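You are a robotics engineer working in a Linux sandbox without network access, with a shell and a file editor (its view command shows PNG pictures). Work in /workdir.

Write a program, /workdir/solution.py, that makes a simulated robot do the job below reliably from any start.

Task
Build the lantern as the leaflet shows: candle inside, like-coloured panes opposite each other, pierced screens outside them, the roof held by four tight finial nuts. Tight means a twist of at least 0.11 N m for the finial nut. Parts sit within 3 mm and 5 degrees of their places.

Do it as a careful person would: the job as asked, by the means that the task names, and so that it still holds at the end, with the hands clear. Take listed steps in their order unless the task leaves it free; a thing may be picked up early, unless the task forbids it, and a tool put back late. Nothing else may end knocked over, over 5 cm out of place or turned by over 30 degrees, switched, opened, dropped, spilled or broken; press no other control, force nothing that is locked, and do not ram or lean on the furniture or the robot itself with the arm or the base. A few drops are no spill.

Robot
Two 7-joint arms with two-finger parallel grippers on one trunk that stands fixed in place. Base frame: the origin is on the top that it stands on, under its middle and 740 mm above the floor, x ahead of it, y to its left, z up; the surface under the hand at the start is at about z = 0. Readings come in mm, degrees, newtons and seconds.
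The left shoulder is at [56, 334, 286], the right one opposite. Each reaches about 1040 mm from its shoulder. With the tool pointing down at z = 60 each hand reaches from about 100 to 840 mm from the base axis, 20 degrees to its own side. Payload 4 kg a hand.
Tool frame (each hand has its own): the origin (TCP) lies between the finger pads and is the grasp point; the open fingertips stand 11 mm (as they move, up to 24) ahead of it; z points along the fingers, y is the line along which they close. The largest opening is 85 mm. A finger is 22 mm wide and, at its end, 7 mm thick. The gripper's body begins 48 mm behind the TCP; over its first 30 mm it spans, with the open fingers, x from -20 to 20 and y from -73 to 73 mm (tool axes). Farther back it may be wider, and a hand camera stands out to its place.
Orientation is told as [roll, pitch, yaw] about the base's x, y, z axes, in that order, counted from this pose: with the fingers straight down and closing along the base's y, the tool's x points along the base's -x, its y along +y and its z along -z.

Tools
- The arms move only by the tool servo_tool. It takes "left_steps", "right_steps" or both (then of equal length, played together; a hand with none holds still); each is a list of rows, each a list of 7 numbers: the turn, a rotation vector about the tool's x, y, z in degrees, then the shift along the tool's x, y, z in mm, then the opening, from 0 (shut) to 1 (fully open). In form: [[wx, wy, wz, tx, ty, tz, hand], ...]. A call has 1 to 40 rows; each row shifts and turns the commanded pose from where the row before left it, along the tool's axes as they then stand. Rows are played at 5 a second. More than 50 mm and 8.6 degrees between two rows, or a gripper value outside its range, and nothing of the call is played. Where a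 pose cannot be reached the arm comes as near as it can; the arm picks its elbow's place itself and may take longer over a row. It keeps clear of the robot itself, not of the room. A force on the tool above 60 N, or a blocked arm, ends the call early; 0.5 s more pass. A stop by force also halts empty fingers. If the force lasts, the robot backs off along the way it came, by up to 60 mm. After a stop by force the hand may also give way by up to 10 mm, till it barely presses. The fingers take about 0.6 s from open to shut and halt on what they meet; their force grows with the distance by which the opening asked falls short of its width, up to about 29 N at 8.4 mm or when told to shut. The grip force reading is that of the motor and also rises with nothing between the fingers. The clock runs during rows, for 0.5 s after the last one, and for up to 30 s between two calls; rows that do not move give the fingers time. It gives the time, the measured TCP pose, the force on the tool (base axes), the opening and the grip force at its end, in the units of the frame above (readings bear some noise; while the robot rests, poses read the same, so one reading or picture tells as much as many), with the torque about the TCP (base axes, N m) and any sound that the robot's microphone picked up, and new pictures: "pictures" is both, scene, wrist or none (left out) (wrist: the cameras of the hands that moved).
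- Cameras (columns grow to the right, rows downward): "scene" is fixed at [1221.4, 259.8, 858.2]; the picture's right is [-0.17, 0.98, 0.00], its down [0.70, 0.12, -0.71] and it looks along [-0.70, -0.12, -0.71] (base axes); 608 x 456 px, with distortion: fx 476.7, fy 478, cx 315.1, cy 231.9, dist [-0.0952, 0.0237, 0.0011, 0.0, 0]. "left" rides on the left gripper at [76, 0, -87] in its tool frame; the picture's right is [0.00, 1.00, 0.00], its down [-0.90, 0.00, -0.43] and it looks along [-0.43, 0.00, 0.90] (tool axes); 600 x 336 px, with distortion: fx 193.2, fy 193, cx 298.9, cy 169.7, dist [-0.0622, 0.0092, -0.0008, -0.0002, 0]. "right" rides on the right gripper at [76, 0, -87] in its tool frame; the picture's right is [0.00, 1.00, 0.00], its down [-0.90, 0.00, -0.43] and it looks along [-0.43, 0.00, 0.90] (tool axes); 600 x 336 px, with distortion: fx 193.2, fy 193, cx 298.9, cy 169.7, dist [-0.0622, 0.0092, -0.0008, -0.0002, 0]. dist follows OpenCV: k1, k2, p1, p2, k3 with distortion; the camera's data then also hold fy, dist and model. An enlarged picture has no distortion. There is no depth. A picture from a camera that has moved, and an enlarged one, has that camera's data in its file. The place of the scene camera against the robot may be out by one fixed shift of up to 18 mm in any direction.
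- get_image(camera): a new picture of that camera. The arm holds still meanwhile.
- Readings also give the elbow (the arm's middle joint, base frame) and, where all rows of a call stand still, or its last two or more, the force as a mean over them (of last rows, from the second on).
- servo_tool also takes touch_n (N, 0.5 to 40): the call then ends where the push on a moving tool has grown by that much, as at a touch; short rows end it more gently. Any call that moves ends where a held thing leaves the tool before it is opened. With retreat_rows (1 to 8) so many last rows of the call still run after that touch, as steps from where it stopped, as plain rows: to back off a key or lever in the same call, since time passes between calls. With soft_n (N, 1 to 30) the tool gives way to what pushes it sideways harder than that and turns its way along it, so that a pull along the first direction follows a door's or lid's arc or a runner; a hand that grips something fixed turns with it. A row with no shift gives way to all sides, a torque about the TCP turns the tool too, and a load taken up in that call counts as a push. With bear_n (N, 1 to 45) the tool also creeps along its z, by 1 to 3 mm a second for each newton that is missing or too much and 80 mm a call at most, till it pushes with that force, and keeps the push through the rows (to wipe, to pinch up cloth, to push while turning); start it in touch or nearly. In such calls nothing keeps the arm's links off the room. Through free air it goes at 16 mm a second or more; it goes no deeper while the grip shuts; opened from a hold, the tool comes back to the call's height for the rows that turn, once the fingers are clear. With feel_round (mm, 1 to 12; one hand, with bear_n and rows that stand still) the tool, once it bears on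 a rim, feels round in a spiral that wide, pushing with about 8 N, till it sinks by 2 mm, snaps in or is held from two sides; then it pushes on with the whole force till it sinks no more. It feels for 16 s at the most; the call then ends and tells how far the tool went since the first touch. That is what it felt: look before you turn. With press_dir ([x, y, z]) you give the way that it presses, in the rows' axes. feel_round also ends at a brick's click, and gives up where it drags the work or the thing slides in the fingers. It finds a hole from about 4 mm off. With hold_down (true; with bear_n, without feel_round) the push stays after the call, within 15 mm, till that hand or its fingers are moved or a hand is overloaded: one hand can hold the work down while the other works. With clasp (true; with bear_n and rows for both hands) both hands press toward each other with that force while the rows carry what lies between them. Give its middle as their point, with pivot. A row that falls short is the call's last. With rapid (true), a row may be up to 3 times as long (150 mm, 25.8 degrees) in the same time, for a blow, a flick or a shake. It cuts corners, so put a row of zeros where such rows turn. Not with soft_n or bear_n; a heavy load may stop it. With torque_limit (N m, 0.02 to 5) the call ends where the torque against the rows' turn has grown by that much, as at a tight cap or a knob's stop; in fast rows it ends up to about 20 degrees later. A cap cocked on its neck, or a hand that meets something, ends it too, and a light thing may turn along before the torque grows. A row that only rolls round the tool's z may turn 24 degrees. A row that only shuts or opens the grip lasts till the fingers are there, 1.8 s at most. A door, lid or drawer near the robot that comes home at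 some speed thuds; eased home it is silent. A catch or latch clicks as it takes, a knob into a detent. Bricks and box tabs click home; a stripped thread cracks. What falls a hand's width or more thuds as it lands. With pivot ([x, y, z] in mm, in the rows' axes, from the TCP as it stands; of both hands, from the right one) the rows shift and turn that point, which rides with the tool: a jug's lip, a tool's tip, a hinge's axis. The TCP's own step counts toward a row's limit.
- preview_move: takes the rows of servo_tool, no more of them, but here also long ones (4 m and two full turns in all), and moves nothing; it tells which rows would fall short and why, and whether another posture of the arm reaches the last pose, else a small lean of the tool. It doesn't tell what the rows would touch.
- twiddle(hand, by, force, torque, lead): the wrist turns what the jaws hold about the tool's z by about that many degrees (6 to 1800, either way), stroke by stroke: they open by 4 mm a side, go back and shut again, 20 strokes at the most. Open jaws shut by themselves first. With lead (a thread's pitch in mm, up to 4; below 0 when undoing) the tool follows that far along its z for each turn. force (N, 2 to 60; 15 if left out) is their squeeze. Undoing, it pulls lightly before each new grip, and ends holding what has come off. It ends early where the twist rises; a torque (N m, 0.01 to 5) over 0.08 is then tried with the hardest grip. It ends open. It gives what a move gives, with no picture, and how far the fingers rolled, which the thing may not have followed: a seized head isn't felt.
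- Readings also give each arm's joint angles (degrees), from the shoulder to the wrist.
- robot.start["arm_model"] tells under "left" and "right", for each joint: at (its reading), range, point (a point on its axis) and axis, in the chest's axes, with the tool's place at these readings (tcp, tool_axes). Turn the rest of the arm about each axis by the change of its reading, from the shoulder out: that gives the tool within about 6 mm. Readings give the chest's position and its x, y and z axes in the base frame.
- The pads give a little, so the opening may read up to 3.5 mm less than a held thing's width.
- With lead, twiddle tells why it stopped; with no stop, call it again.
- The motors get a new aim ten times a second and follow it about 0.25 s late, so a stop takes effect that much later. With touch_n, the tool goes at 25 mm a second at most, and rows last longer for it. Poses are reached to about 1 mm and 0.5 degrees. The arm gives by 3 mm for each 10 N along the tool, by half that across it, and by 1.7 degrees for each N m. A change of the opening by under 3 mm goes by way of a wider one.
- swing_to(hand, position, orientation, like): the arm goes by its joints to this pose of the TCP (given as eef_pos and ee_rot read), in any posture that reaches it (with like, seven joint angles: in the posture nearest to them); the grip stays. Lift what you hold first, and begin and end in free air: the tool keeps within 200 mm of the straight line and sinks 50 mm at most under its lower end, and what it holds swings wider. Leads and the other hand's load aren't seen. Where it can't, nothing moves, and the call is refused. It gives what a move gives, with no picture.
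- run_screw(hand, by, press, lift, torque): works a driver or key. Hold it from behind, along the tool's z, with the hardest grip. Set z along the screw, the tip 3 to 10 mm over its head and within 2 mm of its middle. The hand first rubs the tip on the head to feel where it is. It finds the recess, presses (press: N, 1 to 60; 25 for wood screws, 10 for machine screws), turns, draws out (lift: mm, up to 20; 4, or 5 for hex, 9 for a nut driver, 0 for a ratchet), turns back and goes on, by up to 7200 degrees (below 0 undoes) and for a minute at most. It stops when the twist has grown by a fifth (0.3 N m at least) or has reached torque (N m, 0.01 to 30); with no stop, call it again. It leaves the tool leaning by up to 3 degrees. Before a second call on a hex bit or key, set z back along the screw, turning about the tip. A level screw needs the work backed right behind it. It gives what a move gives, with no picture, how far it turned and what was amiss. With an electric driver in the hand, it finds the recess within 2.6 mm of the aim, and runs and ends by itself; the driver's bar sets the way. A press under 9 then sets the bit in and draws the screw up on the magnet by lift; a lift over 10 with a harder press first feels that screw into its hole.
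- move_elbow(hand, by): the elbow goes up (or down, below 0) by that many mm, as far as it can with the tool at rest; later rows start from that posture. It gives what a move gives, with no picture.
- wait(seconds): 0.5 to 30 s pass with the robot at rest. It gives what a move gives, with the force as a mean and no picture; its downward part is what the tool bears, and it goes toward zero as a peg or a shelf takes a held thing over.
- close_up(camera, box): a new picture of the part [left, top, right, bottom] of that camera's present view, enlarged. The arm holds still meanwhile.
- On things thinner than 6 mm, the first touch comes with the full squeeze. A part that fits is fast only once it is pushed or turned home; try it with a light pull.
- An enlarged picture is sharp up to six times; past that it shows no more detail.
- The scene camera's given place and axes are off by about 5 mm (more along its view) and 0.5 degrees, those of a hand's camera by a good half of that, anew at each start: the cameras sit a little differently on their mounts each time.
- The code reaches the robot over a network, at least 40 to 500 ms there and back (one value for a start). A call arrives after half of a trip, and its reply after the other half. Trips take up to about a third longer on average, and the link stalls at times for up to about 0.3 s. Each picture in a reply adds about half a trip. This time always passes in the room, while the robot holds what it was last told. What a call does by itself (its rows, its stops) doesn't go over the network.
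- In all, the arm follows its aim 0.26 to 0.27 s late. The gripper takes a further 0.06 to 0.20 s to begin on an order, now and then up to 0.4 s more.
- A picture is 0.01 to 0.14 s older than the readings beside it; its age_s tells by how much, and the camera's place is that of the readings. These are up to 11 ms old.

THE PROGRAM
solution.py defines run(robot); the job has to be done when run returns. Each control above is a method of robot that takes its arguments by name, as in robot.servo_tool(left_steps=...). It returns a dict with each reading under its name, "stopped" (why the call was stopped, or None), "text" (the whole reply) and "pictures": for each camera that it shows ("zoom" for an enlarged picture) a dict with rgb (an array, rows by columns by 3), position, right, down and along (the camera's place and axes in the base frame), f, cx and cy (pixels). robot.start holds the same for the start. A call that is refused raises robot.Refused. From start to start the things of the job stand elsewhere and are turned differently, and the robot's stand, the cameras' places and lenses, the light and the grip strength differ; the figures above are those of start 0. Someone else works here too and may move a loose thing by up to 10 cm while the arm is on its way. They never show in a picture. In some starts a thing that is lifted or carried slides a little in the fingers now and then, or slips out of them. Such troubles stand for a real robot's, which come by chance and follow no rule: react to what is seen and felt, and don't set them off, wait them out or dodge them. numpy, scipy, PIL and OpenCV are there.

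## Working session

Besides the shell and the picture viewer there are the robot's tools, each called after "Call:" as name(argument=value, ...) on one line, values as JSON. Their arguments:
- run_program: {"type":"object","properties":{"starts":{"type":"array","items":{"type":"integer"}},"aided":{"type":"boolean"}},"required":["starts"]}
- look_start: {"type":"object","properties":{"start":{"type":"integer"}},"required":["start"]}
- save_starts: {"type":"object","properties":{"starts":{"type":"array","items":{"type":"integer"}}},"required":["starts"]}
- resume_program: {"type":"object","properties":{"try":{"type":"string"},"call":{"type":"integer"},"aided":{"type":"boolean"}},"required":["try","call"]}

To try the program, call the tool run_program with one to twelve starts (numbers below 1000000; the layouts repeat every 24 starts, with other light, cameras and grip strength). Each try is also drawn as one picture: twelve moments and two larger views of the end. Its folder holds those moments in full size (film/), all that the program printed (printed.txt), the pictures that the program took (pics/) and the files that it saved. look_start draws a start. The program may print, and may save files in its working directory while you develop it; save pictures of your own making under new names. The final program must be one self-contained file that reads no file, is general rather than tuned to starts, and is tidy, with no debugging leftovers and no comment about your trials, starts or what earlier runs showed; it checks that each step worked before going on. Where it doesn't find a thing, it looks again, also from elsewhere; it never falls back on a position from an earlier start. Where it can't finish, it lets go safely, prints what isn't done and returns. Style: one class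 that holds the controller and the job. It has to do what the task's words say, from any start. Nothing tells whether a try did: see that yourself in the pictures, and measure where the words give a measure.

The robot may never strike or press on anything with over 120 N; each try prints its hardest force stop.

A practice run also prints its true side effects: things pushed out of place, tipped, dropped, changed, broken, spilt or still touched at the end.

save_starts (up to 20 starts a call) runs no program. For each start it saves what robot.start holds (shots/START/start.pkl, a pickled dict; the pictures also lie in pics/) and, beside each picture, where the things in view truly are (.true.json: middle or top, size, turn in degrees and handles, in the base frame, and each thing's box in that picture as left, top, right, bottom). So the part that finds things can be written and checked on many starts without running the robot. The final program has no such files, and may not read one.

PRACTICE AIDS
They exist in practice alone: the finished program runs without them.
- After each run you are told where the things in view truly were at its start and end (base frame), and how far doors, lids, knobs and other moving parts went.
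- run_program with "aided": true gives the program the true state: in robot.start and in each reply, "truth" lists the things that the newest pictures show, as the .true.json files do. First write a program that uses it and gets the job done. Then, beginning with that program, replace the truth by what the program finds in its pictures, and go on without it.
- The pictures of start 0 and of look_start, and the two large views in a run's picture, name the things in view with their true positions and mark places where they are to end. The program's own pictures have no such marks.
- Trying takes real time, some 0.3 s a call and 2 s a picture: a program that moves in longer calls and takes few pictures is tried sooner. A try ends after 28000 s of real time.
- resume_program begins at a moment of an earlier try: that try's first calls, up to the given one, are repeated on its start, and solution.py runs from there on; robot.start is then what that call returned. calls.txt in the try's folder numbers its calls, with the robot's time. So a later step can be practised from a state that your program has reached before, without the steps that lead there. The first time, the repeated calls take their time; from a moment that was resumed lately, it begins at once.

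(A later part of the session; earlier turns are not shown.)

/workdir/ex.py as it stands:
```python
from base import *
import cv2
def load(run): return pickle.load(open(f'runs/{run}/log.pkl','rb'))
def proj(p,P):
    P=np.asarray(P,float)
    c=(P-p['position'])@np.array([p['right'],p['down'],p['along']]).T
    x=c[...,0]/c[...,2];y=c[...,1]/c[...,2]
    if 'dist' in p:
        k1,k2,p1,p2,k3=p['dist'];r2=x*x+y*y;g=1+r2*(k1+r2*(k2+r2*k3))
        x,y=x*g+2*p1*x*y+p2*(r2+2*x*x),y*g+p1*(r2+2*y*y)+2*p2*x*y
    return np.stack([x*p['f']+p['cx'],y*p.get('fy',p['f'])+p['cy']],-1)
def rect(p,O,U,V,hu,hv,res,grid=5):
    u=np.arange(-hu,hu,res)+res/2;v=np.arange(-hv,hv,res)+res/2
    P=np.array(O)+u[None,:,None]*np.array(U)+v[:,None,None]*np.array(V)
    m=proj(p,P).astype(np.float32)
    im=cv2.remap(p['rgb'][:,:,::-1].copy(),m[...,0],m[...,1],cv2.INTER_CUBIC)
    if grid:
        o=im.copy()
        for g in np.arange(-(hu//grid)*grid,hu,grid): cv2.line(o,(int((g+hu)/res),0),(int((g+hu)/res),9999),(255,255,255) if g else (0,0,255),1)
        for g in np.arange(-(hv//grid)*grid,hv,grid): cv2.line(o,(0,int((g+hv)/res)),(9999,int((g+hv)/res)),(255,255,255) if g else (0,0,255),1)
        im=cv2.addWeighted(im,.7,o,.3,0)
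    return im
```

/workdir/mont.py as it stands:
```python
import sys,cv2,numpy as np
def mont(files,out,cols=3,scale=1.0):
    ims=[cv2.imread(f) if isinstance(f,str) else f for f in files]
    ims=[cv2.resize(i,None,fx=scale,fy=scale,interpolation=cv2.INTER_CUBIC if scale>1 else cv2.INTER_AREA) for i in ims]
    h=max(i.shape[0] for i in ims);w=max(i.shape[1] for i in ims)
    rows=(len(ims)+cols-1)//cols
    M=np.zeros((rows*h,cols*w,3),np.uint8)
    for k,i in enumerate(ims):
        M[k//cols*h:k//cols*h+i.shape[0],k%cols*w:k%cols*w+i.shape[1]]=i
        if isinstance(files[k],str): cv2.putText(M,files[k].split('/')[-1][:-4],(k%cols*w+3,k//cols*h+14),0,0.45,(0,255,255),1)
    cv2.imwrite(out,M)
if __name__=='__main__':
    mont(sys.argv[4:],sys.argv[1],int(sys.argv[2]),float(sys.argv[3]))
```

```bash
mkdir -p /workdir/src && cd /workdir/src && cat > a_head.py <<'E'
"""Builds the pierced lantern: candle, panes, screens, roof and four finial nuts.

Lengths are in mm and angles in degrees. A pose is a 4 x 4 matrix in the base
frame; the origin of a part is the middle of its foot, with z along its height.
"""
from itertools import product
from types import SimpleNamespace

import cv2
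import numpy as np
from numpy.linalg import inv, norm
from scipy.ndimage import map_coordinates
from scipy.optimize import least_squares, minimize
from scipy.spatial.transform import Rotation


def pose(place=(0, 0, 0), turn=(0, 0, 0)):
    """The pose at a place, turned by a rotation vector."""
    result = np.eye(4)
    result[:3, :3] = cv2.Rodrigues(np.radians(np.array(turn, float)))[0]
    result[:3, 3] = place
    return result


def shift(x=0, y=0, z=0):
    return pose((x, y, z))


def spin(angle):
    return pose(turn=(0, 0, angle))


def pitch(angle):
    return pose(turn=(0, angle, 0))


def swing(centre, turn):
    """The motion that turns things about a point."""
    return pose(centre, turn) @ pose(-np.array(centre, float))


def place_of(where):
    return where[:3, 3].copy()


def turn_of(where):
    return Rotation.from_matrix(where[:3, :3]).as_rotvec(degrees=True)


def carry(where, points):
    return np.asarray(points, float) @ where[:3, :3].T + where[:3, 3]


def unit(vector):
    return vector / np.maximum(norm(vector, axis=-1, keepdims=True), 1e-9)


def bearing(vector):
    return np.degrees(np.arctan2(vector[1], vector[0]))


def heading(angle):
    return np.array([np.cos(np.radians(angle)), np.sin(np.radians(angle)), 0])


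def wrap(angle, period=360):
    return (angle + period / 2) % period - period / 2


def tilt_of(where):
    """The angle between a pose's z axis and the vertical."""
    return np.degrees(np.arccos(np.clip(where[2, 2], -1, 1)))


# The robot.
UP = np.array([0.0, 0.0, 1.0])
HANG = pitch(180)
SIDE = {"left": 1, "right": -1}
UPPER_ARM, FOREARM, WRIST, REACH = 420.8, 314.3, 309.5, 715
FULL_OPENING, FINGERTIP = 85, 23.5
MOUNT = shift(76, 0, -87) @ pitch(-25.5) @ spin(90)
E
cat > b_motion.py <<'E'
class LanternBuilder:
    def __init__(self, robot):
        self.robot = robot
        self.reading = dict(robot.start)
        self.aim = {hand: self.tool(hand) for hand in SIDE}
        self.opening = {hand: FULL_OPENING for hand in SIDE}
        self.mount = {hand: MOUNT for hand in SIDE}
        self.lens = {hand: robot.start["pictures"][hand] for hand in SIDE}
        self.shoulder = {
            hand: np.add(robot.start["chest position"],
                         robot.start["arm_model"][hand]["point"][0] * (1 - UP))
            for hand in SIDE}
        self.ceiling = 175
        self.things = []

    # ---- Moving the arms ----

    def tool(self, hand):
        """The measured pose of a tool."""
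        turn = Rotation.from_euler("xyz", self.reading[hand + "_ee_rot"], degrees=True)
        return pose(self.reading[hand + "_eef_pos"], turn.as_rotvec(degrees=True)) @ HANG

    def width(self, hand):
        return self.reading[hand + "_opening"]

    def note(self, hand, reply, strayed=False):
        """Takes in a reply, and draws the tracked command towards the measured pose."""
        self.reading.update(reply)
        error = inv(self.aim[hand]) @ self.tool(hand)
        step, turn = place_of(error), turn_of(error)
        self.aim[hand] = self.aim[hand] @ pose(
            step if strayed or reply["stopped"] or norm(step) > 3 else step / 4,
            turn if strayed or norm(turn) > 1.5 else turn / 4)
        return reply

    def play(self, hand, path, rest=1, **options):
        """Moves a tool through poses; tells whether it got to the end unstopped."""
        path = list(path)
        path += [path[-1] if path else self.aim[hand]] * rest
        for first in range(0, len(path), 40):
            rows = []
            for where in path[first:first + 40]:
                step = inv(self.aim[hand]) @ where
                rows.append([*turn_of(step).tolist(), *place_of(step).tolist(),
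                             float(self.opening[hand] / FULL_OPENING)])
                self.aim[hand] = where
            reply = self.robot.servo_tool(**{hand + "_steps": rows}, **options)
            if self.note(hand, reply, "bear_n" in options)["stopped"]:
                return False
        return True

    def move(self, hand, goal, pace=30, **options):
        """Moves a tool straight to a pose, by so many mm a row."""
        start = self.aim[hand]
        step, turn = place_of(inv(start) @ goal), turn_of(inv(start) @ goal)
        count = int(max(norm(step) / pace, norm(turn) / 8)) + 1
        parts = np.arange(1, count + 1) / count
        return self.play(hand, [start @ pose(step * t, turn * t) for t in parts], **options)

    def rise(self, hand, by, **options):
        return self.move(hand, shift(z=by) @ self.aim[hand], **options)

    def settle(self, hand, goal, point=(0, 0, 0)):
        """Corrects the tool until a point that it carries is where the goal would have it."""
        for _ in range(4):
            error = carry(goal, point) - carry(self.tool(hand), point)
            if norm(error[:2]) < 0.5 and abs(error[2]) < 1.5:
                break
            self.move(hand, pose(error) @ self.aim[hand])

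    def grip(self, hand, opening):
        """Opens or shuts the fingers, and gives the width that they come to."""
        self.opening[hand] = opening
        self.play(hand, [], rest=3)
        return self.width(hand)

    def limbs(self, hand, where):
        """The elbow and the wrist at a tool pose, in the usual elbow-up posture."""
        shoulder = self.shoulder[hand]
        wrist = carry(where, (0, 0, -WRIST))
        span, line = norm(wrist - shoulder), unit(wrist - shoulder)
        along = min(UPPER_ARM, (UPPER_ARM ** 2 - FOREARM ** 2 + span ** 2) / (2 * span))
        out = SIDE[hand] * unit(np.cross(UP, line))
        up = unit(unit(UP - line[2] * line) + 0.35 * out)
        return shoulder + along * line + np.sqrt(UPPER_ARM ** 2 - along ** 2) * up, wrist

    def twist(self, hand, where):
        """The turn of the last joint at a tool pose."""
        elbow, wrist = self.limbs(hand, where)
        return bearing((wrist - elbow) @ where[:3, :3])

    def slack(self, hand, where):
        """How much reach is left at a tool pose."""
        return REACH - norm(carry(where, (0, 0, -WRIST)) - self.shoulder[hand])

    def within_reach(self, hand, where, pivot):
        """Leans a tool pose outwards about a point, as far as its reach calls for."""
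        axis = unit(np.cross(pivot - self.shoulder[hand], UP))
        for _ in range(120):
            if self.slack(hand, where) >= 0:
                break
            where = swing(pivot, axis / 2) @ where
        return where

    def travel(self, hand, goal, hang=FINGERTIP):
        """Goes up, across and down to a pose; hang is how far the load reaches below the tool."""
        start = self.aim[hand]
        begin, end = place_of(start), place_of(goal)
        joint = -SIDE[hand] * self.reading[hand + "_joint angles"][6]
        first = joint + wrap(self.twist(hand, start) - joint)
        last = self.twist(hand, goal)
        over = [np.r_[place[:2], max(place[2], self.ceiling + hang)] for place in (begin, end)]
        stations = [(*begin, 0), (*over[0], 0), (*over[1], 1), (*end, 1)]
        path = [start]
        for a, b in zip(stations, stations[1:]):
            previous = path[-1]
            for *place, part in np.linspace(a, b, 121)[1:]:
                axis = unit((1 - part) * start[:3, 2] + part * goal[:3, 2])
                bend = np.degrees(np.arccos(np.clip(axis @ start[:3, 2], -1, 1)))
                where = pose(place, unit(np.cross(start[:3, 2], axis)) * bend) @ pose(-begin) @ start
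                where = self.within_reach(hand, where, np.array(place))
                where = where @ spin(self.twist(hand, where) - first - part * (last - first))
                step = inv(path[-1]) @ where
                if norm(place_of(step)) > 45 or np.trace(step) < 2 + 2 * np.cos(np.radians(8)):
                    path.append(previous)
                previous = where
            if norm(previous - path[-1]) > 0.01:
                path.append(previous)
        self.play(hand, path[1:])
        miss = inv(goal) @ self.tool(hand)
        if norm(place_of(miss)) > 3 or norm(turn_of(miss)) > 1.5:
            self.move(hand, goal, touch_n=10)
        if norm(place_of(inv(goal) @ self.tool(hand))) > 6:
            raise RuntimeError(f"the {hand} arm could not get to {end.round()}")

    def park(self, hand):
        """Takes an arm up and out of the other one's way."""
        where = pose(self.shoulder[hand] + ((500, 20, 90) if hand == "left" else (280, -40, 90)))
        self.travel(hand, where @ spin(180) @ HANG)

    # ---- Taking pictures ----

    def snap(self, hand, centre, size):
        """An enlarged picture of a ball of that radius, as a hand's camera sees it now."""
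        lens, tool = self.lens[hand], self.tool(hand)
        ball = np.add(centre, size * unit(np.array(list(product((-1, 0, 1), repeat=3)), float)))
        seen = carry(inv(tool @ self.mount[hand]), ball)
        flat = np.clip(seen[:, :2] / np.maximum(seen[:, 2:], 1), -1.7, 1.7)
        square = (flat ** 2).sum(1, keepdims=True)
        flat *= 1 + square * (lens["dist"][0] + square * lens["dist"][1])
        pixels = flat * lens["f"] + (lens["cx"], lens["cy"])
        limit = np.array(lens["rgb"].shape[1::-1])
        half = np.minimum(np.ptp(pixels, axis=0) / 2, limit / 2)
        half = limit * max(*(half / limit), 1 / 12)
        middle = np.clip((pixels.min(0) + pixels.max(0)) / 2, half, limit - half)
        box = np.r_[middle - half, middle + half].round().astype(int).tolist()
        picture = self.robot.close_up(camera=hand, box=box)["pictures"]["zoom"]
        return SimpleNamespace(hand=hand, tool=tool, rgb=np.asarray(picture["rgb"]),
                               focus=picture["f"], middle=np.array([picture["cx"], picture["cy"]]))

    def look(self, hand, eye, centre, size, twist=0):
        """Takes a hand's camera to a place, and from there a picture of a ball below."""
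        eye = np.array(eye, float)
        yaw = bearing(eye - self.shoulder[hand]) + 180 + twist
        where = pose(eye) @ spin(yaw) @ HANG @ pose(-place_of(MOUNT))
        self.opening[hand] = FULL_OPENING
        self.travel(hand, self.within_reach(hand, where, eye))
        return self.snap(hand, centre, size)
E
cat > dev.py <<'E'
import sys, pickle, time, os
import numpy as np
np.set_printoptions(suppress=True,precision=2,linewidth=200)
def source(parts):
    return '\n'.join(open(f'/workdir/src/{p}.py').read() for p in parts)
def brief(r):
    return [l[:300] for l in r['text'].split('\n') if not l.startswith(('left_','right_','chest','t:','left joints','right joints','truth'))] or ''
E
cd /workdir; cat > solution.py <<'E'
import sys; sys.path.insert(0,'/workdir/src')
from dev import *
exec(source(['a_head','b_motion']))
class D(LanternBuilder):
    def note(s,h,r,strayed=False):
        a=s.aim[h]; super().note(h,r,strayed); e=inv(a)@s.tool(h)
        print(f"{r['t']:.0f} {h[0]} p",r[h+'_eef_pos'],r[h+'_ee_rot'],'e',place_of(e),turn_of(e),'J',np.round(r[h+'_joint angles']).astype(int),'tw',round(s.twist(h,a)),'el',r[h+'_elbow'],s.limbs(h,a)[0].round(),brief(r))
        return r
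def run(robot):
    sys.stdout=open('out.txt','w',buffering=1)
    b=D(robot); log=[]
    T=list(robot.start.get('truth',[]))
    def add(tag,v): log.append((tag,vars(v)))
    for h in ('right','left'):
        b.ceiling=330; b.park(h)
    b.ceiling=175
    for h,fan in (('left',[(740,12),(560,12),(380,12),(380,-15),(560,-15),(740,-15),(740,-42),(560,-42),(380,-42)]),('right',[(250,30),(400,30),(400,70),(250,70)])):
        for r,a in fan:
            c=(b.shoulder[h]+r*heading(a))*(1-UP)
            add('survey',b.look(h,c+UP*470+heading(a)*30,c,190))
        b.park(h)
    T=robot.get_image(camera='scene')['truth']
    print(T)
    r=robot.close_up(camera='left',box=[250,50,350,150])['pictures']['zoom']; print(r['rgb'].shape,r['f'])
    r=robot.close_up(camera='left',box=[200,0,400,200])['pictures']['zoom']; print(r['rgb'].shape,r['f'])
    r=robot.close_up(camera='left',box=[280,0,320,200])['pictures']['zoom']; print(r['rgb'].shape,r['f'])
    pickle.dump(log,open('log.pkl','wb'))
E
python3 -c "
import sys; sys.path.insert(0,'/workdir/src')
from dev import *
exec(source(['a_head','b_motion']))
print(MOUNT,HANG)"
```

```text
[[  0.    -0.9   -0.43  76.  ]
 [  1.     0.     0.     0.  ]
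 [  0.    -0.43   0.9  -87.  ]
 [  0.     0.     0.     1.  ]] [[-1.  0.  0.  0.]
 [ 0.  1.  0.  0.]
 [-0.  0. -1.  0.]
 [ 0.  0.  0.  1.]]
```

Call:
run_program(starts=[15], aided=true)

```text
start 15: the program ran to its end; ended at 52 s after 38 calls; force stops 0; side effects: none; picture: runs/013_start15/film.png
truly, at the start (base frame, mm): lantern frame middle [395.0, 110.0, 80.0], turned -65.0 degrees; pierced screen middle [277.0, -240.0, 70.0], turned -44.0 degrees; pierced screen middle [314.0, -203.0, 70.0], turned -44.0 degrees; pierced screen middle [350.0, -166.0, 70.0], turned -44.0 degrees; pierced screen middle [387.0, -129.0, 70.0], turned -44.0 degrees; orange pane middle [185.0, -148.0, 70.0], turned -44.0 degrees; purple pane middle [222.0, -111.0, 70.0], turned -44.0 degrees; orange pane middle [258.0, -74.0, 70.0], turned -44.0 degrees; purple pane middle [295.0, -37.0, 70.0], turned -44.0 degrees; pillar candle middle [729.0, 418.0, 43.0], turned -106.0 degrees; lantern roof middle [565.0, 243.0, 48.0], turned -135.0 degrees; finial nut middle [624.0, 153.0, 23.0], turned -58.0 degrees; finial nut middle [716.0, 165.0, 23.0], turned -125.0 degrees; finial nut middle [699.0, 210.0, 23.0], turned 106.0 degrees; finial nut middle [834.0, 249.0, 15.0], turned 59.0 degrees; lantern leaflet middle [482.0, 511.0, 133.0], turned 48.0 degrees
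truly, at the end (base frame, mm): lantern frame middle [395.0, 110.0, 80.0], turned -65.0 degrees; pierced screen middle [277.0, -240.0, 70.0], turned -44.0 degrees; pierced screen middle [314.0, -203.0, 70.0], turned -44.0 degrees; pierced screen middle [350.0, -166.0, 70.0], turned -44.0 degrees; pierced screen middle [387.0, -129.0, 70.0], turned -44.0 degrees; orange pane middle [185.0, -148.0, 70.0], turned -44.0 degrees; purple pane middle [222.0, -111.0, 70.0], turned -44.0 degrees; orange pane middle [258.0, -74.0, 70.0], turned -44.0 degrees; purple pane middle [295.0, -37.0, 70.0], turned -44.0 degrees; pillar candle middle [729.0, 418.0, 43.0], turned -106.0 degrees; lantern roof middle [565.0, 243.0, 48.0], turned -135.0 degrees; finial nut middle [624.0, 153.0, 23.0], turned -58.0 degrees; finial nut middle [716.0, 165.0, 23.0], turned -125.0 degrees; finial nut middle [699.0, 210.0, 23.0], turned 106.0 degrees; finial nut middle [834.0, 249.0, 15.0], turned 59.0 degrees; lantern leaflet middle [482.0, 511.0, 133.0], turned 48.0 degrees
```

```bash
cd /workdir; cut -c1-260 runs/013_start15/out.txt; python3 -c "
from ex import *
from mont import mont
L=load('013_start15')
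mont([l[1]['rgb'][:,:,::-1] for l in L],'pics/m.png',4,.75)
"
```

```text
6 r p [339.8, -371.1, 374.2] [0.1, 0.1, -180.0] e [-0.2  1.   1.6] [-0.1  0.1  0. ] J [ 4 -5 11 99  1 86  7] tw -8 el [26.7, -338.4, 705.2] [  29. -415.  697.] 
13 l p [559.8, 348.8, 375.8] [0.0, -0.2, -179.8] e [-0.2  1.1  0. ] [-0.  -0.2 -0.2] J [-30  37 -63  58  33 101 -21] tw 9 el [274.1, 464.5, 625.9] [251. 396. 655.] 
15 l p [775.8, 482.5, 361.4] [-0.2, 21.9, -168.2] e [-0.02 -0.44 -0.59] [ 0.13 -0.1   0.19] J [-22  53 -52  26  47  88 -11] tw 5 el [367.0, 461.5, 543.1] [362. 423. 564.] 
17 l p [561.9, 437.5, 383.7] [0.0, 0.1, -168.1] e [-0.7 -0.9 -0.7] [-0.   0.1  0.1] J [-37  39 -62  53  34 103 -21] tw 10 el [262.4, 493.7, 615.5] [252. 426. 648.] 
19 l p [387.4, 401.5, 382.4] [0.2, 0.0, -168.1] e [ 1.13 -1.97  0.6 ] [-0.2 -0.   0.1] J [-73  11 -72  88  10  88 -11] tw 15 el [74.3, 404.0, 700.8] [ 73. 418. 697.] 
21 l p [382.8, 244.1, 383.5] [-0.1, 0.1, 165.0] e [ 0.01 -0.67 -0.5 ] [ 0.1  0.1 -0. ] J [-48  13 -77  88  13  89 -14] tw 15 el [110.5, 402.5, 694.7] [111. 402. 697.] 
23 l p [554.6, 198.6, 385.1] [0.1, 0.0, 165.2] e [-2.27 -1.19 -2.1 ] [-0.1  0.  -0.2] J [-10  38 -60  53  33 103 -21] tw 10 el [311.7, 380.6, 618.6] [275. 329. 648.] 
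24 l p [556.9, 196.0, 382.5] [0.1, -0.1, 165.1] e [0.62 0.73 0.5 ] [-0.1 -0.1 -0.1] J [ -9  38 -60  53  34 103 -21] tw 10 el [313.3, 378.4, 617.2] [275. 329. 648.] 
26 l p [767.0, 138.7, 361.5] [-0.1, 22.0, 164.9] e [ 0.49  1.7  -0.49] [0.06 0.   0.09] J [  5  53 -53  26  47  88 -11] tw 5 el [392.4, 306.6, 543.5] [371. 276. 564.] 
29 l p [604.1, -161.8, 359.3] [0.0, 22.1, 138.2] e [0.56 1.33 1.91] [ 0.08  0.1  -0.19] J [ 32  54 -55  26  49  88 -12] tw 5 el [346.4, 156.9, 539.2] [313. 140. 564.] 
32 l p [442.3, -13.2, 379.3] [0.0, 0.0, 137.9] e [-0.32 -0.84  3.7 ] [ 0.  -0.   0.1] J [ 17  39 -62  54  35 103 -22] tw 10 el [312.1, 262.1, 618.6] [251. 231. 648.] 
32 l p [442.6, -14.5, 383.0] [0.0, -0.1, 137.9] e [ 0.78 -0.07  0.  ] [ 0.  -0.1  0.1] J [ 17  39 -62  53  35 104 -21] tw 10 el [311.5, 261.0, 616.3] [251. 231. 648.] 
35 l p [309.0, 105.6, 383.6] [0.0, 0.1, 137.9] e [ 1.13  0.07 -0.6 ] [-0.   0.1  0.1] J [-21  13 -78  88  13  89 -14] tw 15 el [139.3, 372.9, 696.0] [139. 371. 697.] 
38 l p [559.9, 351.5, 374.5] [0.1, 0.1, 179.7] e [-0.1 -1.6  1.3] [-0.1  0.1  0.3] J [-28  35 -55  58  28  98 -17] tw 9 el [266.2, 447.8, 635.3] [251. 396. 655.] 
40 r p [237.3, -228.3, 384.8] [-0.2, -0.2, -150.0] e [ 0.45  0.49 -1.8 ] [ 0.2 -0.2  0. ] J [ 20 -15  -6 104  -2  91   4] tw -17 el [-41.2, -373.7, 692.7] [  23. -459.  685.] 
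42 r p [365.9, -152.1, 383.0] [-0.1, 0.1, -149.8] e [-0.08 -1.2   0.  ] [ 0.1  0.1 -0.2] J [ 22   6 -10  87   1  88  -1] tw -15 el [100.7, -319.2, 705.4] [ 144. -375.  696.] 
44 r p [181.8, 4.9, 379.8] [0.0, 0.1, -109.9] e [ 2.46 -0.12  3.2 ] [ 0.   0.1 -0.1] J [ 44   7 -30  86   4  87  -4] tw -15 el [100.1, -301.2, 703.4] [ 153. -310.  696.] 
45 r p [180.9, 2.0, 383.9] [0.0, 0.2, -110.0] e [-0.58  0.02 -0.9 ] [-0.   0.2  0. ] J [ 44   7 -30  86   3  88  -4] tw -15 el [97.3, -302.9, 703.8] [ 153. -310.  696.] 
47 r p [129.0, -139.8, 383.2] [0.0, -0.1, -110.0] e [-1.58 -0.25 -0.2 ] [ 0.  -0.1 -0. ] J [ 37 -16 -21 105  -6  91  12] tw -17 el [-29.6, -408.9, 688.8] [ 114. -452.  685.] 
50 r p [339.5, -372.2, 378.9] [-0.1, 0.0, 179.9] e [-0.5  2.1 -3.1] [0.1 0.  0.1] J [ 8 -5 16 98  1 87  7] tw -8 el [28.6, -340.9, 704.9] [  29. -415.  697.] 
51 r p [339.9, -369.0, 375.9] [-0.1, 0.0, -180.0] e [-0.1 -1.1 -0.1] [ 0.1 -0.  -0. ] J [ 9 -5 15 98  1 86  6] tw -8 el [28.6, -340.9, 704.9] [  29. -415.  697.] 
[{'name': 'lantern frame', 'centre': [395.0, 110.0, 80.0], 'size': [140.0, 140.0, 160.0], 'yaw': -65.0, 'tilt': 0, 'foot_top_z': [0.0, 160.0]}, {'name': 'pierced screen', 'centre': [277.0, -240.0, 70.0], 'size': [90.0, 2.0, 124.0], 'yaw': -44.0, 'tilt': 1, 'fo
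(332, 600, 3) 620.5
(332, 600, 3) 303.4
(332, 600, 3) 308.0
```

View /workdir/pics/m.png

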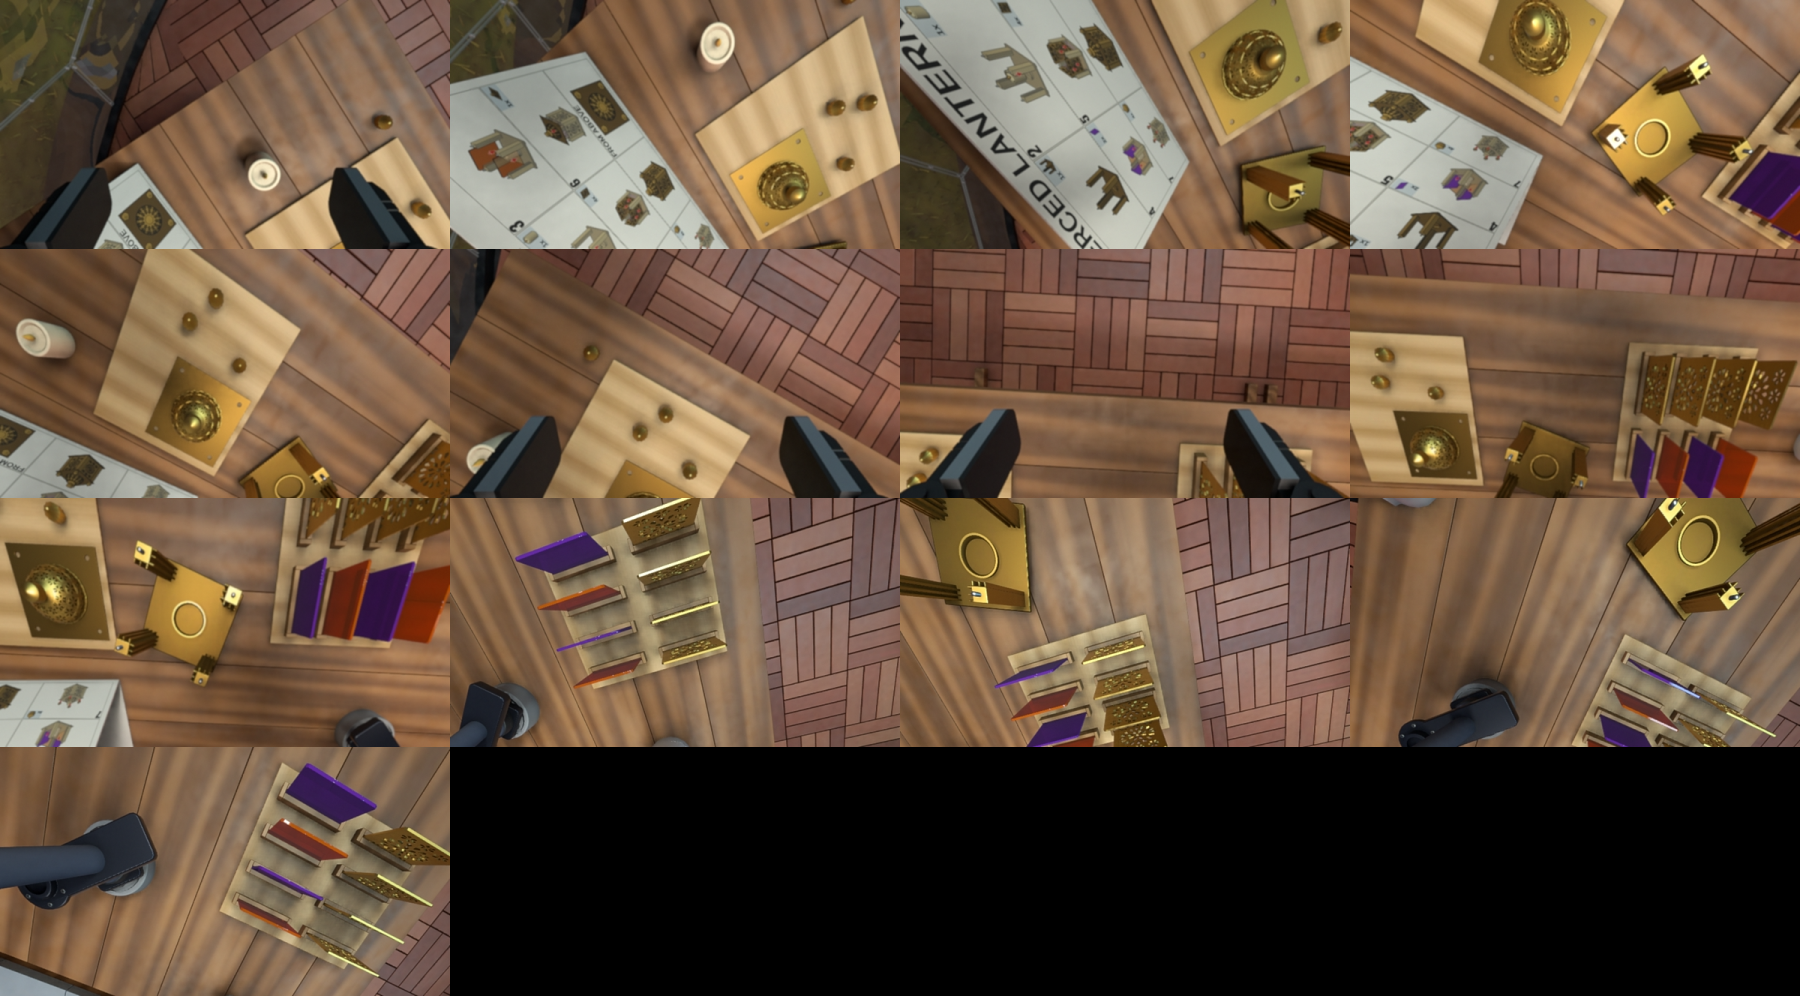

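```bash
cd /workdir; sed -i 's/        self.play(hand, path\[1:\])/        self.play(hand, path[1:], rest=3)/' src/b_motion.py
cat > solution.py <<'E'
import sys; sys.path.insert(0,'/workdir/src')
from dev import *
exec(source(['a_head','b_motion']))
class Spy:
    def __init__(s,r): s.r=r; s.start=r.start; s.last=None
    def __getattr__(s,n):
        def f(**k):
            s.last=getattr(s.r,n)(**k); return s.last
        return f
class D(LanternBuilder):
    def note(s,h,r,strayed=False):
        a=s.aim[h]; super().note(h,r,strayed); e=inv(a)@s.tool(h)
        print(f"{r['t']:.0f} {h[0]} p",r[h+'_eef_pos'],r[h+'_ee_rot'],'e',place_of(e),turn_of(e),'J',np.round(r[h+'_joint angles']).astype(int),'tw',round(s.twist(h,a)),'el',r[h+'_elbow'],s.limbs(h,a)[0].round(),brief(r))
        return r
def run(robot):
    sys.stdout=open('out.txt','w',buffering=1)
    robot=Spy(robot); b=D(robot); log=[]; T=[]
    def add(tag,v,t=None):
        tr=robot.last.get('truth',[]); p=robot.last['pictures']['zoom']
        v=dict(vars(v),given=p['position'],truth=tr,target=t); v['rgb']=cv2.imencode('.png',v['rgb'])[1]
        log.append((tag,v))
        for t in tr:
            old=[o for o in T if o['name']==t['name'] and norm(np.subtract(o['centre'],t['centre']))<10]
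            if not old: T.append(t)
    try:
        for h in ('right','left'):
            b.ceiling=330; b.park(h); b.note(h,robot.move_elbow(hand=h,by=100))
        b.ceiling=175
        for h,fan in (('left',[(380,12),(540,12),(680,12),(680,-14),(680,-40),(540,-40),(540,-14),(380,-14),(380,-40)]),('right',[(250,30),(400,30),(400,62),(250,62)])):
            for r,a in fan:
                c=(b.shoulder[h]+r*heading(a))*(1-UP)
                add('survey',b.look(h,c+UP*470,c+heading(a)*(r-500)*.2,190))
            get=lambda n:[t for t in T if n in t['name']]
            t=get('frame')[0]; c=np.array(t['centre'])*(1-UP); az=bearing(c-b.shoulder[h])
            for tw,off,z in ((-100,60,300),(0,0,390),(0,95,295),(100,25,335)):
                add('frame',b.look(h,c+heading(az+tw)*off+UP*z,c+UP*125,85,tw),t)
            if h=='left':
                b.ceiling=240
                for t in get('candle')+get('nut')+[t for t in T if t['name']=='lantern roof']:
                    c=np.array(t['centre']); az=bearing(c-b.shoulder[h]); n=t['name'].split()[-1]
                    size={'nut':30,'candle':65,'roof':100}[n]
                    for s,back in ((-1,40),(0,0),(1,40)):
                        add(n,b.look(h,c*(1-UP)+heading(az+90)*s*110-heading(az)*back+UP*355,c,size),t)
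                    g=pose(c+UP*{'nut':70,'candle':90,'roof':90}[n])@spin(az+180+np.random.uniform(-60,60))@HANG
                    g=b.within_reach(h,g,c)
                    b.opening[h]={'nut':36,'candle':85,'roof':60}[n]
                    b.travel(h,g); add(n+' hover',b.snap(h,c,size),t)
                b.ceiling=175
            else:
                S=get('pane')+get('screen')
                for t in S[::2][:2]+S[-1:]+S[-3:-2]:
                    c=np.array(t['centre'])+UP*62; az=bearing(c-b.shoulder[h]); tw=wrap(t['yaw']-az,180)
                    add('sheet',b.look(h,c+UP*160,c,58,tw),t)
            b.park(h)
        print(len(T),T)
    finally:
        pickle.dump((log,T),open('log.pkl','wb'))
E
```

```text
(no output)
```

Call:
run_program(starts=[1,2,5,6], aided=true)

```text
start 1: the program ran to its end; ended at 202 s after 127 calls; force stops 0; side effects: none; picture: runs/014_start1/film.png
truly, at the start (base frame, mm): lantern frame middle [374.0, 62.0, 80.0], turned 142.0 degrees; pierced screen middle [269.0, -240.0, 70.0], turned -45.0 degrees; pierced screen middle [306.0, -203.0, 70.0], turned -45.0 degrees; pierced screen middle [343.0, -166.0, 70.0], turned -45.0 degrees; pierced screen middle [380.0, -129.0, 70.0], turned -45.0 degrees; orange pane middle [178.0, -147.0, 70.0], turned -45.0 degrees; purple pane middle [215.0, -110.0, 70.0], turned -45.0 degrees; orange pane middle [252.0, -73.0, 70.0], turned -45.0 degrees; purple pane middle [289.0, -37.0, 70.0], turned -45.0 degrees; pillar candle middle [723.0, 388.0, 43.0], turned 26.0 degrees; lantern roof middle [584.0, 253.0, 48.0], turned -139.0 degrees; finial nut middle [621.0, 148.0, 23.0], turned -164.0 degrees; finial nut middle [777.0, 107.0, 10.0], turned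 125.0 degrees; finial nut middle [720.0, 251.0, 23.0], turned 136.0 degrees; finial nut middle [831.0, 285.0, 15.0], turned -144.0 degrees; lantern sheet board middle [279.0, -138.0, 15.0], turned 45.0 degrees
truly, at the end (base frame, mm): lantern frame middle [374.0, 62.0, 80.0], turned 142.0 degrees; pierced screen middle [269.0, -240.0, 70.0], turned -45.0 degrees; pierced screen middle [306.0, -203.0, 70.0], turned -45.0 degrees; pierced screen middle [343.0, -166.0, 70.0], turned -45.0 degrees; pierced screen middle [380.0, -129.0, 70.0], turned -45.0 degrees; orange pane middle [178.0, -147.0, 70.0], turned -45.0 degrees; purple pane middle [215.0, -110.0, 70.0], turned -45.0 degrees; orange pane middle [252.0, -73.0, 70.0], turned -45.0 degrees; purple pane middle [289.0, -37.0, 70.0], turned -45.0 degrees; pillar candle middle [723.0, 388.0, 43.0], turned 26.0 degrees; lantern roof middle [584.0, 253.0, 48.0], turned -139.0 degrees; finial nut middle [621.0, 148.0, 23.0], turned -164.0 degrees; finial nut middle [777.0, 107.0, 10.0], turned 125.0 degrees; finial nut middle [720.0, 251.0, 23.0], turned 136.0 degrees; finial nut middle [831.0, 285.0, 15.0], turned -144.0 degrees; lantern leaflet middle [487.0, 484.0, 133.0], turned 36.0 degrees

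start 2: the program ran to its end; ended at 199 s after 106 calls; force stops 0; side effects: none; picture: runs/014_start2/film.png
truly, at the start (base frame, mm): lantern frame middle [361.0, 145.0, 80.0], turned -149.0 degrees; pierced screen middle [255.0, -233.0, 70.0], turned -53.0 degrees; pierced screen middle [296.0, -201.0, 70.0], turned -53.0 degrees; pierced screen middle [338.0, -170.0, 70.0], turned -53.0 degrees; pierced screen middle [379.0, -138.0, 70.0], turned -53.0 degrees; orange pane middle [177.0, -129.0, 70.0], turned -53.0 degrees; purple pane middle [218.0, -97.0, 70.0], turned -53.0 degrees; orange pane middle [260.0, -66.0, 70.0], turned -53.0 degrees; purple pane middle [301.0, -34.0, 70.0], turned -53.0 degrees; pillar candle middle [692.0, 426.0, 22.0], turned -42.0 degrees; lantern roof middle [562.0, 237.0, 48.0], turned -131.0 degrees; finial nut middle [717.0, 60.0, 15.0], turned 168.0 degrees; finial nut middle [700.0, 132.0, 23.0], turned -173.0 degrees; finial nut middle [689.0, 225.0, 23.0], turned -125.0 degrees; finial nut middle [786.0, 129.0, 15.0], turned -117.0 degrees; lantern leaflet middle [469.0, 519.0, 133.0], turned 37.0 degrees
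truly, at the end (base frame, mm): lantern frame middle [361.0, 145.0, 80.0], turned -149.0 degrees; pierced screen middle [255.0, -233.0, 70.0], turned -53.0 degrees; pierced screen middle [296.0, -201.0, 70.0], turned -53.0 degrees; pierced screen middle [338.0, -170.0, 70.0], turned -53.0 degrees; pierced screen middle [379.0, -138.0, 70.0], turned -53.0 degrees; orange pane middle [177.0, -129.0, 70.0], turned -53.0 degrees; purple pane middle [218.0, -97.0, 70.0], turned -53.0 degrees; orange pane middle [260.0, -66.0, 70.0], turned -53.0 degrees; purple pane middle [301.0, -34.0, 70.0], turned -53.0 degrees; pillar candle middle [692.0, 426.0, 22.0], turned -42.0 degrees; lantern roof middle [562.0, 237.0, 48.0], turned -131.0 degrees; finial nut middle [717.0, 60.0, 15.0], turned 168.0 degrees; finial nut middle [700.0, 132.0, 23.0], turned -173.0 degrees; finial nut middle [689.0, 225.0, 23.0], turned -125.0 degrees; finial nut middle [786.0, 129.0, 15.0], turned -117.0 degrees; lantern leaflet middle [469.0, 519.0, 133.0], turned 37.0 degrees

start 5: the program crashed; ended at 28 s after 12 calls; force stops 0; side effects: none; picture: runs/014_start5/film.png
truly, at the start (base frame, mm): lantern frame middle [422.0, 49.0, 80.0], turned -104.0 degrees; pierced screen middle [187.0, -180.0, 70.0], turned -43.0 degrees; pierced screen middle [223.0, -142.0, 70.0], turned -43.0 degrees; pierced screen middle [259.0, -104.0, 70.0], turned -43.0 degrees; pierced screen middle [294.0, -67.0, 70.0], turned -43.0 degrees; orange pane middle [94.0, -90.0, 70.0], turned -43.0 degrees; purple pane middle [129.0, -52.0, 70.0], turned -43.0 degrees; orange pane middle [165.0, -15.0, 70.0], turned -43.0 degrees; purple pane middle [200.0, 23.0, 70.0], turned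 -43.0 degrees; pillar candle middle [563.0, 416.0, 51.0], turned -158.0 degrees; lantern roof middle [502.0, 304.0, 48.0], turned -135.0 degrees; finial nut middle [549.0, 115.0, 11.0], turned 137.0 degrees; finial nut middle [622.0, 178.0, 23.0], turned 38.0 degrees; finial nut middle [682.0, 162.0, 15.0], turned 119.0 degrees; finial nut middle [716.0, 376.0, 15.0], turned -36.0 degrees; lantern roof board middle [569.0, 294.0, 4.0], turned 45.0 degrees
truly, at the end (base frame, mm): lantern frame middle [422.0, 49.0, 80.0], turned -104.0 degrees; pierced screen middle [187.0, -180.0, 70.0], turned -43.0 degrees; pierced screen middle [223.0, -142.0, 70.0], turned -43.0 degrees; pierced screen middle [259.0, -104.0, 70.0], turned -43.0 degrees; pierced screen middle [294.0, -67.0, 70.0], turned -43.0 degrees; orange pane middle [94.0, -90.0, 70.0], turned -43.0 degrees; purple pane middle [129.0, -52.0, 70.0], turned -43.0 degrees; orange pane middle [165.0, -15.0, 70.0], turned -43.0 degrees; purple pane middle [200.0, 23.0, 70.0], turned -43.0 degrees; pillar candle middle [563.0, 416.0, 51.0], turned -158.0 degrees; lantern roof middle [502.0, 304.0, 48.0], turned -135.0 degrees; finial nut middle [549.0, 115.0, 11.0], turned 137.0 degrees; finial nut middle [622.0, 178.0, 23.0], turned 38.0 degrees; finial nut middle [682.0, 162.0, 15.0], turned 119.0 degrees; finial nut middle [716.0, 376.0, 15.0], turned -36.0 degrees; lantern roof board middle [569.0, 294.0, 4.0], turned 45.0 degrees
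Traceback (most recent call last):
  File "solution.py", line 32, in run
    add('survey',b.look(h,c+UP*470,c+heading(a)*(r-500)*.2,190))
                 ~~~~~~^^^^^^^^^^^^^^^^^^^^^^^^^^^^^^^^^^^^^^^^
  File "<string>", line 249, in look
  File "<string>", line 216, in travel
RuntimeError: the left arm could not get to [651. 183. 379.]

start 6: the program ran to its end; ended at 215 s after 131 calls; force stops 0; side effects: none; picture: runs/014_start6/film.png
truly, at the start (base frame, mm): lantern frame middle [373.0, 111.0, 80.0], turned -161.0 degrees; pierced screen middle [254.0, -237.0, 70.0], turned -50.0 degrees; pierced screen middle [294.0, -204.0, 70.0], turned -50.0 degrees; pierced screen middle [334.0, -171.0, 70.0], turned -50.0 degrees; pierced screen middle [375.0, -138.0, 70.0], turned -50.0 degrees; orange pane middle [172.0, -136.0, 70.0], turned -50.0 degrees; purple pane middle [212.0, -103.0, 70.0], turned -50.0 degrees; orange pane middle [252.0, -70.0, 70.0], turned -50.0 degrees; purple pane middle [293.0, -37.0, 70.0], turned -50.0 degrees; pillar candle middle [760.0, 387.0, 22.0], turned 130.0 degrees; lantern roof middle [618.0, 260.0, 48.0], turned 42.0 degrees; finial nut middle [605.0, 0.0, 15.0], turned 13.0 degrees; finial nut middle [681.0, 149.0, 23.0], turned -136.0 degrees; finial nut middle [769.0, 135.0, 15.0], turned 133.0 degrees; finial nut middle [847.0, 166.0, 15.0], turned 94.0 degrees; lantern sheet board middle [274.0, -137.0, 15.0], turned 40.0 degrees
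truly, at the end (base frame, mm): lantern frame middle [373.0, 111.0, 80.0], turned -161.0 degrees; pierced screen middle [254.0, -237.0, 70.0], turned -50.0 degrees; pierced screen middle [294.0, -204.0, 70.0], turned -50.0 degrees; pierced screen middle [334.0, -171.0, 70.0], turned -50.0 degrees; pierced screen middle [375.0, -138.0, 70.0], turned -50.0 degrees; orange pane middle [172.0, -136.0, 70.0], turned -50.0 degrees; purple pane middle [212.0, -103.0, 70.0], turned -50.0 degrees; orange pane middle [252.0, -70.0, 70.0], turned -50.0 degrees; purple pane middle [293.0, -37.0, 70.0], turned -50.0 degrees; pillar candle middle [760.0, 387.0, 22.0], turned 130.0 degrees; lantern roof middle [618.0, 260.0, 48.0], turned 42.0 degrees; finial nut middle [605.0, 0.0, 15.0], turned 13.0 degrees; finial nut middle [681.0, 149.0, 23.0], turned -136.0 degrees; finial nut middle [769.0, 135.0, 15.0], turned 133.0 degrees; finial nut middle [847.0, 166.0, 15.0], turned 94.0 degrees; lantern leaflet middle [471.0, 487.0, 133.0], turned 57.0 degrees
```

```bash
cd /workdir; ls runs; df -h . | tail -1; du -sh runs/* | tail -4
```

```text
002_start1
004_start0
005_start0
006_start0
007_start0
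008_start0
009_start16
010_start0
011_start0
012_start0
013_start15
014_start1
014_start2
014_start5
014_start6
/dev/vda        252G  1.8G   80G   3% /
29M	runs/014_start1
29M	runs/014_start2
7.6M	runs/014_start5
29M	runs/014_start6
```

```bash
cd /workdir; cut -c1-560 runs/014_start5/out.txt; grep -v "\] $" runs/014_start[126]/out.txt | cut -c1-420 | head -20
```

```text
7 r p [339.8, -370.2, 375.8] [0.1, -0.2, 180.0] e [-0.2  0.2  0.2] [-0.1 -0.2 -0. ] J [ 9 -5 16 98  1 86  6] tw -8 el [29.5, -342.0, 707.9] [  29. -415.  697.] 
8 r p [339.8, -370.3, 375.9] [0.1, -0.2, 180.0] e [-0.15  0.25  0.05] [-0.07 -0.15 -0.  ] J [ 9 -5 16 98  1 86  6] tw -8 el [29.5, -342.0, 707.9] [  29. -415.  697.] ['right hand out of reach, approached as far as the arm can: row 1']
15 l p [560.3, 350.2, 376.1] [0.2, 0.0, 179.9] e [ 0.3 -0.2 -0.1] [-0.2 -0.   0.1] J [155 -30 141  60  18  95  -8] tw 9 el [251.5, 400.6, 651.6] [251. 396. 655.] 
16 l p [560.3, 350.1, 376.2] [0.2, 0.0, 179.9] e [ 0.22 -0.05 -0.18] [-0.15 -0.    0.07] J [161 -28 153  60  12  94  -4] tw 8 el [247.5, 377.2, 658.4] [251. 397. 655.] ['left hand out of reach, approached as far as the arm can: row 1']
19 l p [356.8, 393.7, 382.4] [-0.2, 0.3, -167.9] e [-0.44 -0.6   0.6 ] [ 0.2  0.3 -0.1] J [128   3 147  95  -2  87   7] tw 16 el [56.7, 296.6, 704.4] [ 44. 414. 698.] 
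21 l p [512.7, 425.4, 382.4] [-0.2, 0.2, -167.8] e [-1.36  0.81  0.6 ] [ 0.2  0.2 -0.2] J [143 -23 143  68  14  93  -9] tw 12 el [198.7, 418.2, 675.4] [200. 426. 671.] 
24 l p [656.3, 456.1, 378.7] [0.0, 3.2, -167.9] e [ 0.04  0.63 -0.18] [ 0.01 -0.3  -0.1 ] J [157 -46 142  28  28 107  -7] tw 5 el [344.6, 432.1, 579.7] [342. 419. 585.] 
27 l p [650.9, 190.7, 375.7] [0.2, 3.7, 166.8] e [-2.57 -7.79  2.67] [-0.15  0.2  -0.8 ] J [175 -56  90  32  71 115 -19] tw 5 el [402.0, 345.0, 531.5] [353. 286. 585.] ['left hand out of reach, approached as far as the arm can: row 7 (row 7: joint 1 at its end (1 is at the shoulder); short by 8.0 mm and 1.0 degrees)']
28 l p [650.8, 189.9, 376.6] [0.2, 3.6, 166.8] e [-2.42 -6.99  1.78] [-0.15  0.1  -0.8 ] J [176 -55  92  32  69 115 -19] tw 5 el [404.1, 342.0, 533.5] [353. 286. 585.] ['left hand out of reach, approached as far as the arm can: row 1 (row 1: joint 1 at its end (1 is at the shoulder); short by 7.0 mm and 0.0 degrees)']
runs/014_start1/out.txt:8 r p [339.4, -369.8, 375.0] [-0.1, -0.2, -179.8] e [-0.37 -0.08  0.7 ] [ 0.07 -0.15 -0.15] J [-3 -4  5 98  0 86  8] tw -8 el [29.2, -332.8, 703.7] [  29. -415.  697.] ['right hand out of reach, approached as far as the arm can: row 1']
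runs/014_start1/out.txt:15 l p [560.4, 350.5, 376.5] [0.0, 0.0, -180.0] e [ 0.38 -0.3  -0.45] [-0. -0. -0.] J [ 5 26 14 60 -6 94  7] tw 9 el [247.8, 316.9, 663.7] [251. 397. 655.] ['left hand out of reach, approached as far as the arm can: row 1']
runs/014_start1/out.txt:18 [{'name': 'lantern frame', 'centre': [374.0, 62.0, 80.0], 'size': [140.0, 140.0, 160.0], 'yaw': 142.0, 'tilt': 0, 'foot_top_z': [0.0, 160.0]}, {'name': 'pierced screen', 'centre': [269.0, -240.0, 70.0], 'size': [90.0, 2.0, 124.0], 'yaw': -45.0, 'tilt': 1, 'foot_top_z': [8.0, 132.0]}, {'name': 'pierced screen', 'centre': [306.0, -203.0, 70.0], 'size': [90.0, 2.0, 124.0], 'yaw': -45.0, 'tilt'
runs/014_start2/out.txt:8 r p [341.1, -370.8, 375.6] [-0.1, 0.1, -179.8] e [0.9  0.53 0.23] [ 0.08  0.07 -0.15] J [-3 -4  5 98  0 86  8] tw -8 el [25.9, -334.2, 704.3] [  29. -415.  697.] ['right hand out of reach, approached as far as the arm can: row 1']
runs/014_start2/out.txt:17 l p [559.6, 350.1, 375.1] [0.1, 0.0, 179.8] e [-0.22 -0.15  0.55] [-0.07  0.02  0.18] J [-6 27 -7 59  3 94  0] tw 9 el [244.7, 354.1, 662.4] [251. 396. 655.] ['left hand out of reach, approached as far as the arm can: row 1']
runs/014_start2/out.txt:18 [{'name': 'lantern frame', 'centre': [361.0, 145.0, 80.0], 'size': [140.0, 140.0, 160.0], 'yaw': -149.0, 'tilt': 0, 'foot_top_z': [0.0, 160.0]}, {'name': 'pierced screen', 'centre': [255.0, -233.0, 70.0], 'size': [90.0, 2.0, 124.0], 'yaw': -53.0, 'tilt': 1, 'foot_top_z': [8.0, 132.0]}, {'name': 'pierced screen', 'centre': [296.0, -201.0, 70.0], 'size': [90.0, 2.0, 124.0], 'yaw': -53.0, 'til
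runs/014_start6/out.txt:8 r p [339.2, -369.4, 374.4] [-0.2, -0.2, -179.9] e [-0.62 -0.37  0.98] [ 0.15 -0.15 -0.07] J [-20  -4 -10  98  -1  86  10] tw -8 el [29.9, -324.5, 705.6] [  29. -415.  697.] ['right hand out of reach, approached as far as the arm can: row 1']
runs/014_start6/out.txt:16 l p [561.1, 351.4, 375.3] [0.0, 0.0, -180.0] e [ 0.8  -0.97  0.25] [-0. -0. -0.] J [ 8 27 19 60 -9 95  9] tw 9 el [250.7, 309.0, 661.4] [251. 397. 655.] ['left hand out of reach, approached as far as the arm can: row 1']
runs/014_start6/out.txt:18 [{'name': 'lantern frame', 'centre': [373.0, 111.0, 80.0], 'size': [140.0, 140.0, 160.0], 'yaw': -161.0, 'tilt': 0, 'foot_top_z': [0.0, 160.0]}, {'name': 'pierced screen', 'centre': [254.0, -237.0, 70.0], 'size': [90.0, 2.0, 124.0], 'yaw': -50.0, 'tilt': 1, 'foot_top_z': [8.0, 132.0]}, {'name': 'pierced screen', 'centre': [294.0, -204.0, 70.0], 'size': [90.0, 2.0, 124.0], 'yaw': -50.0, 'til
```

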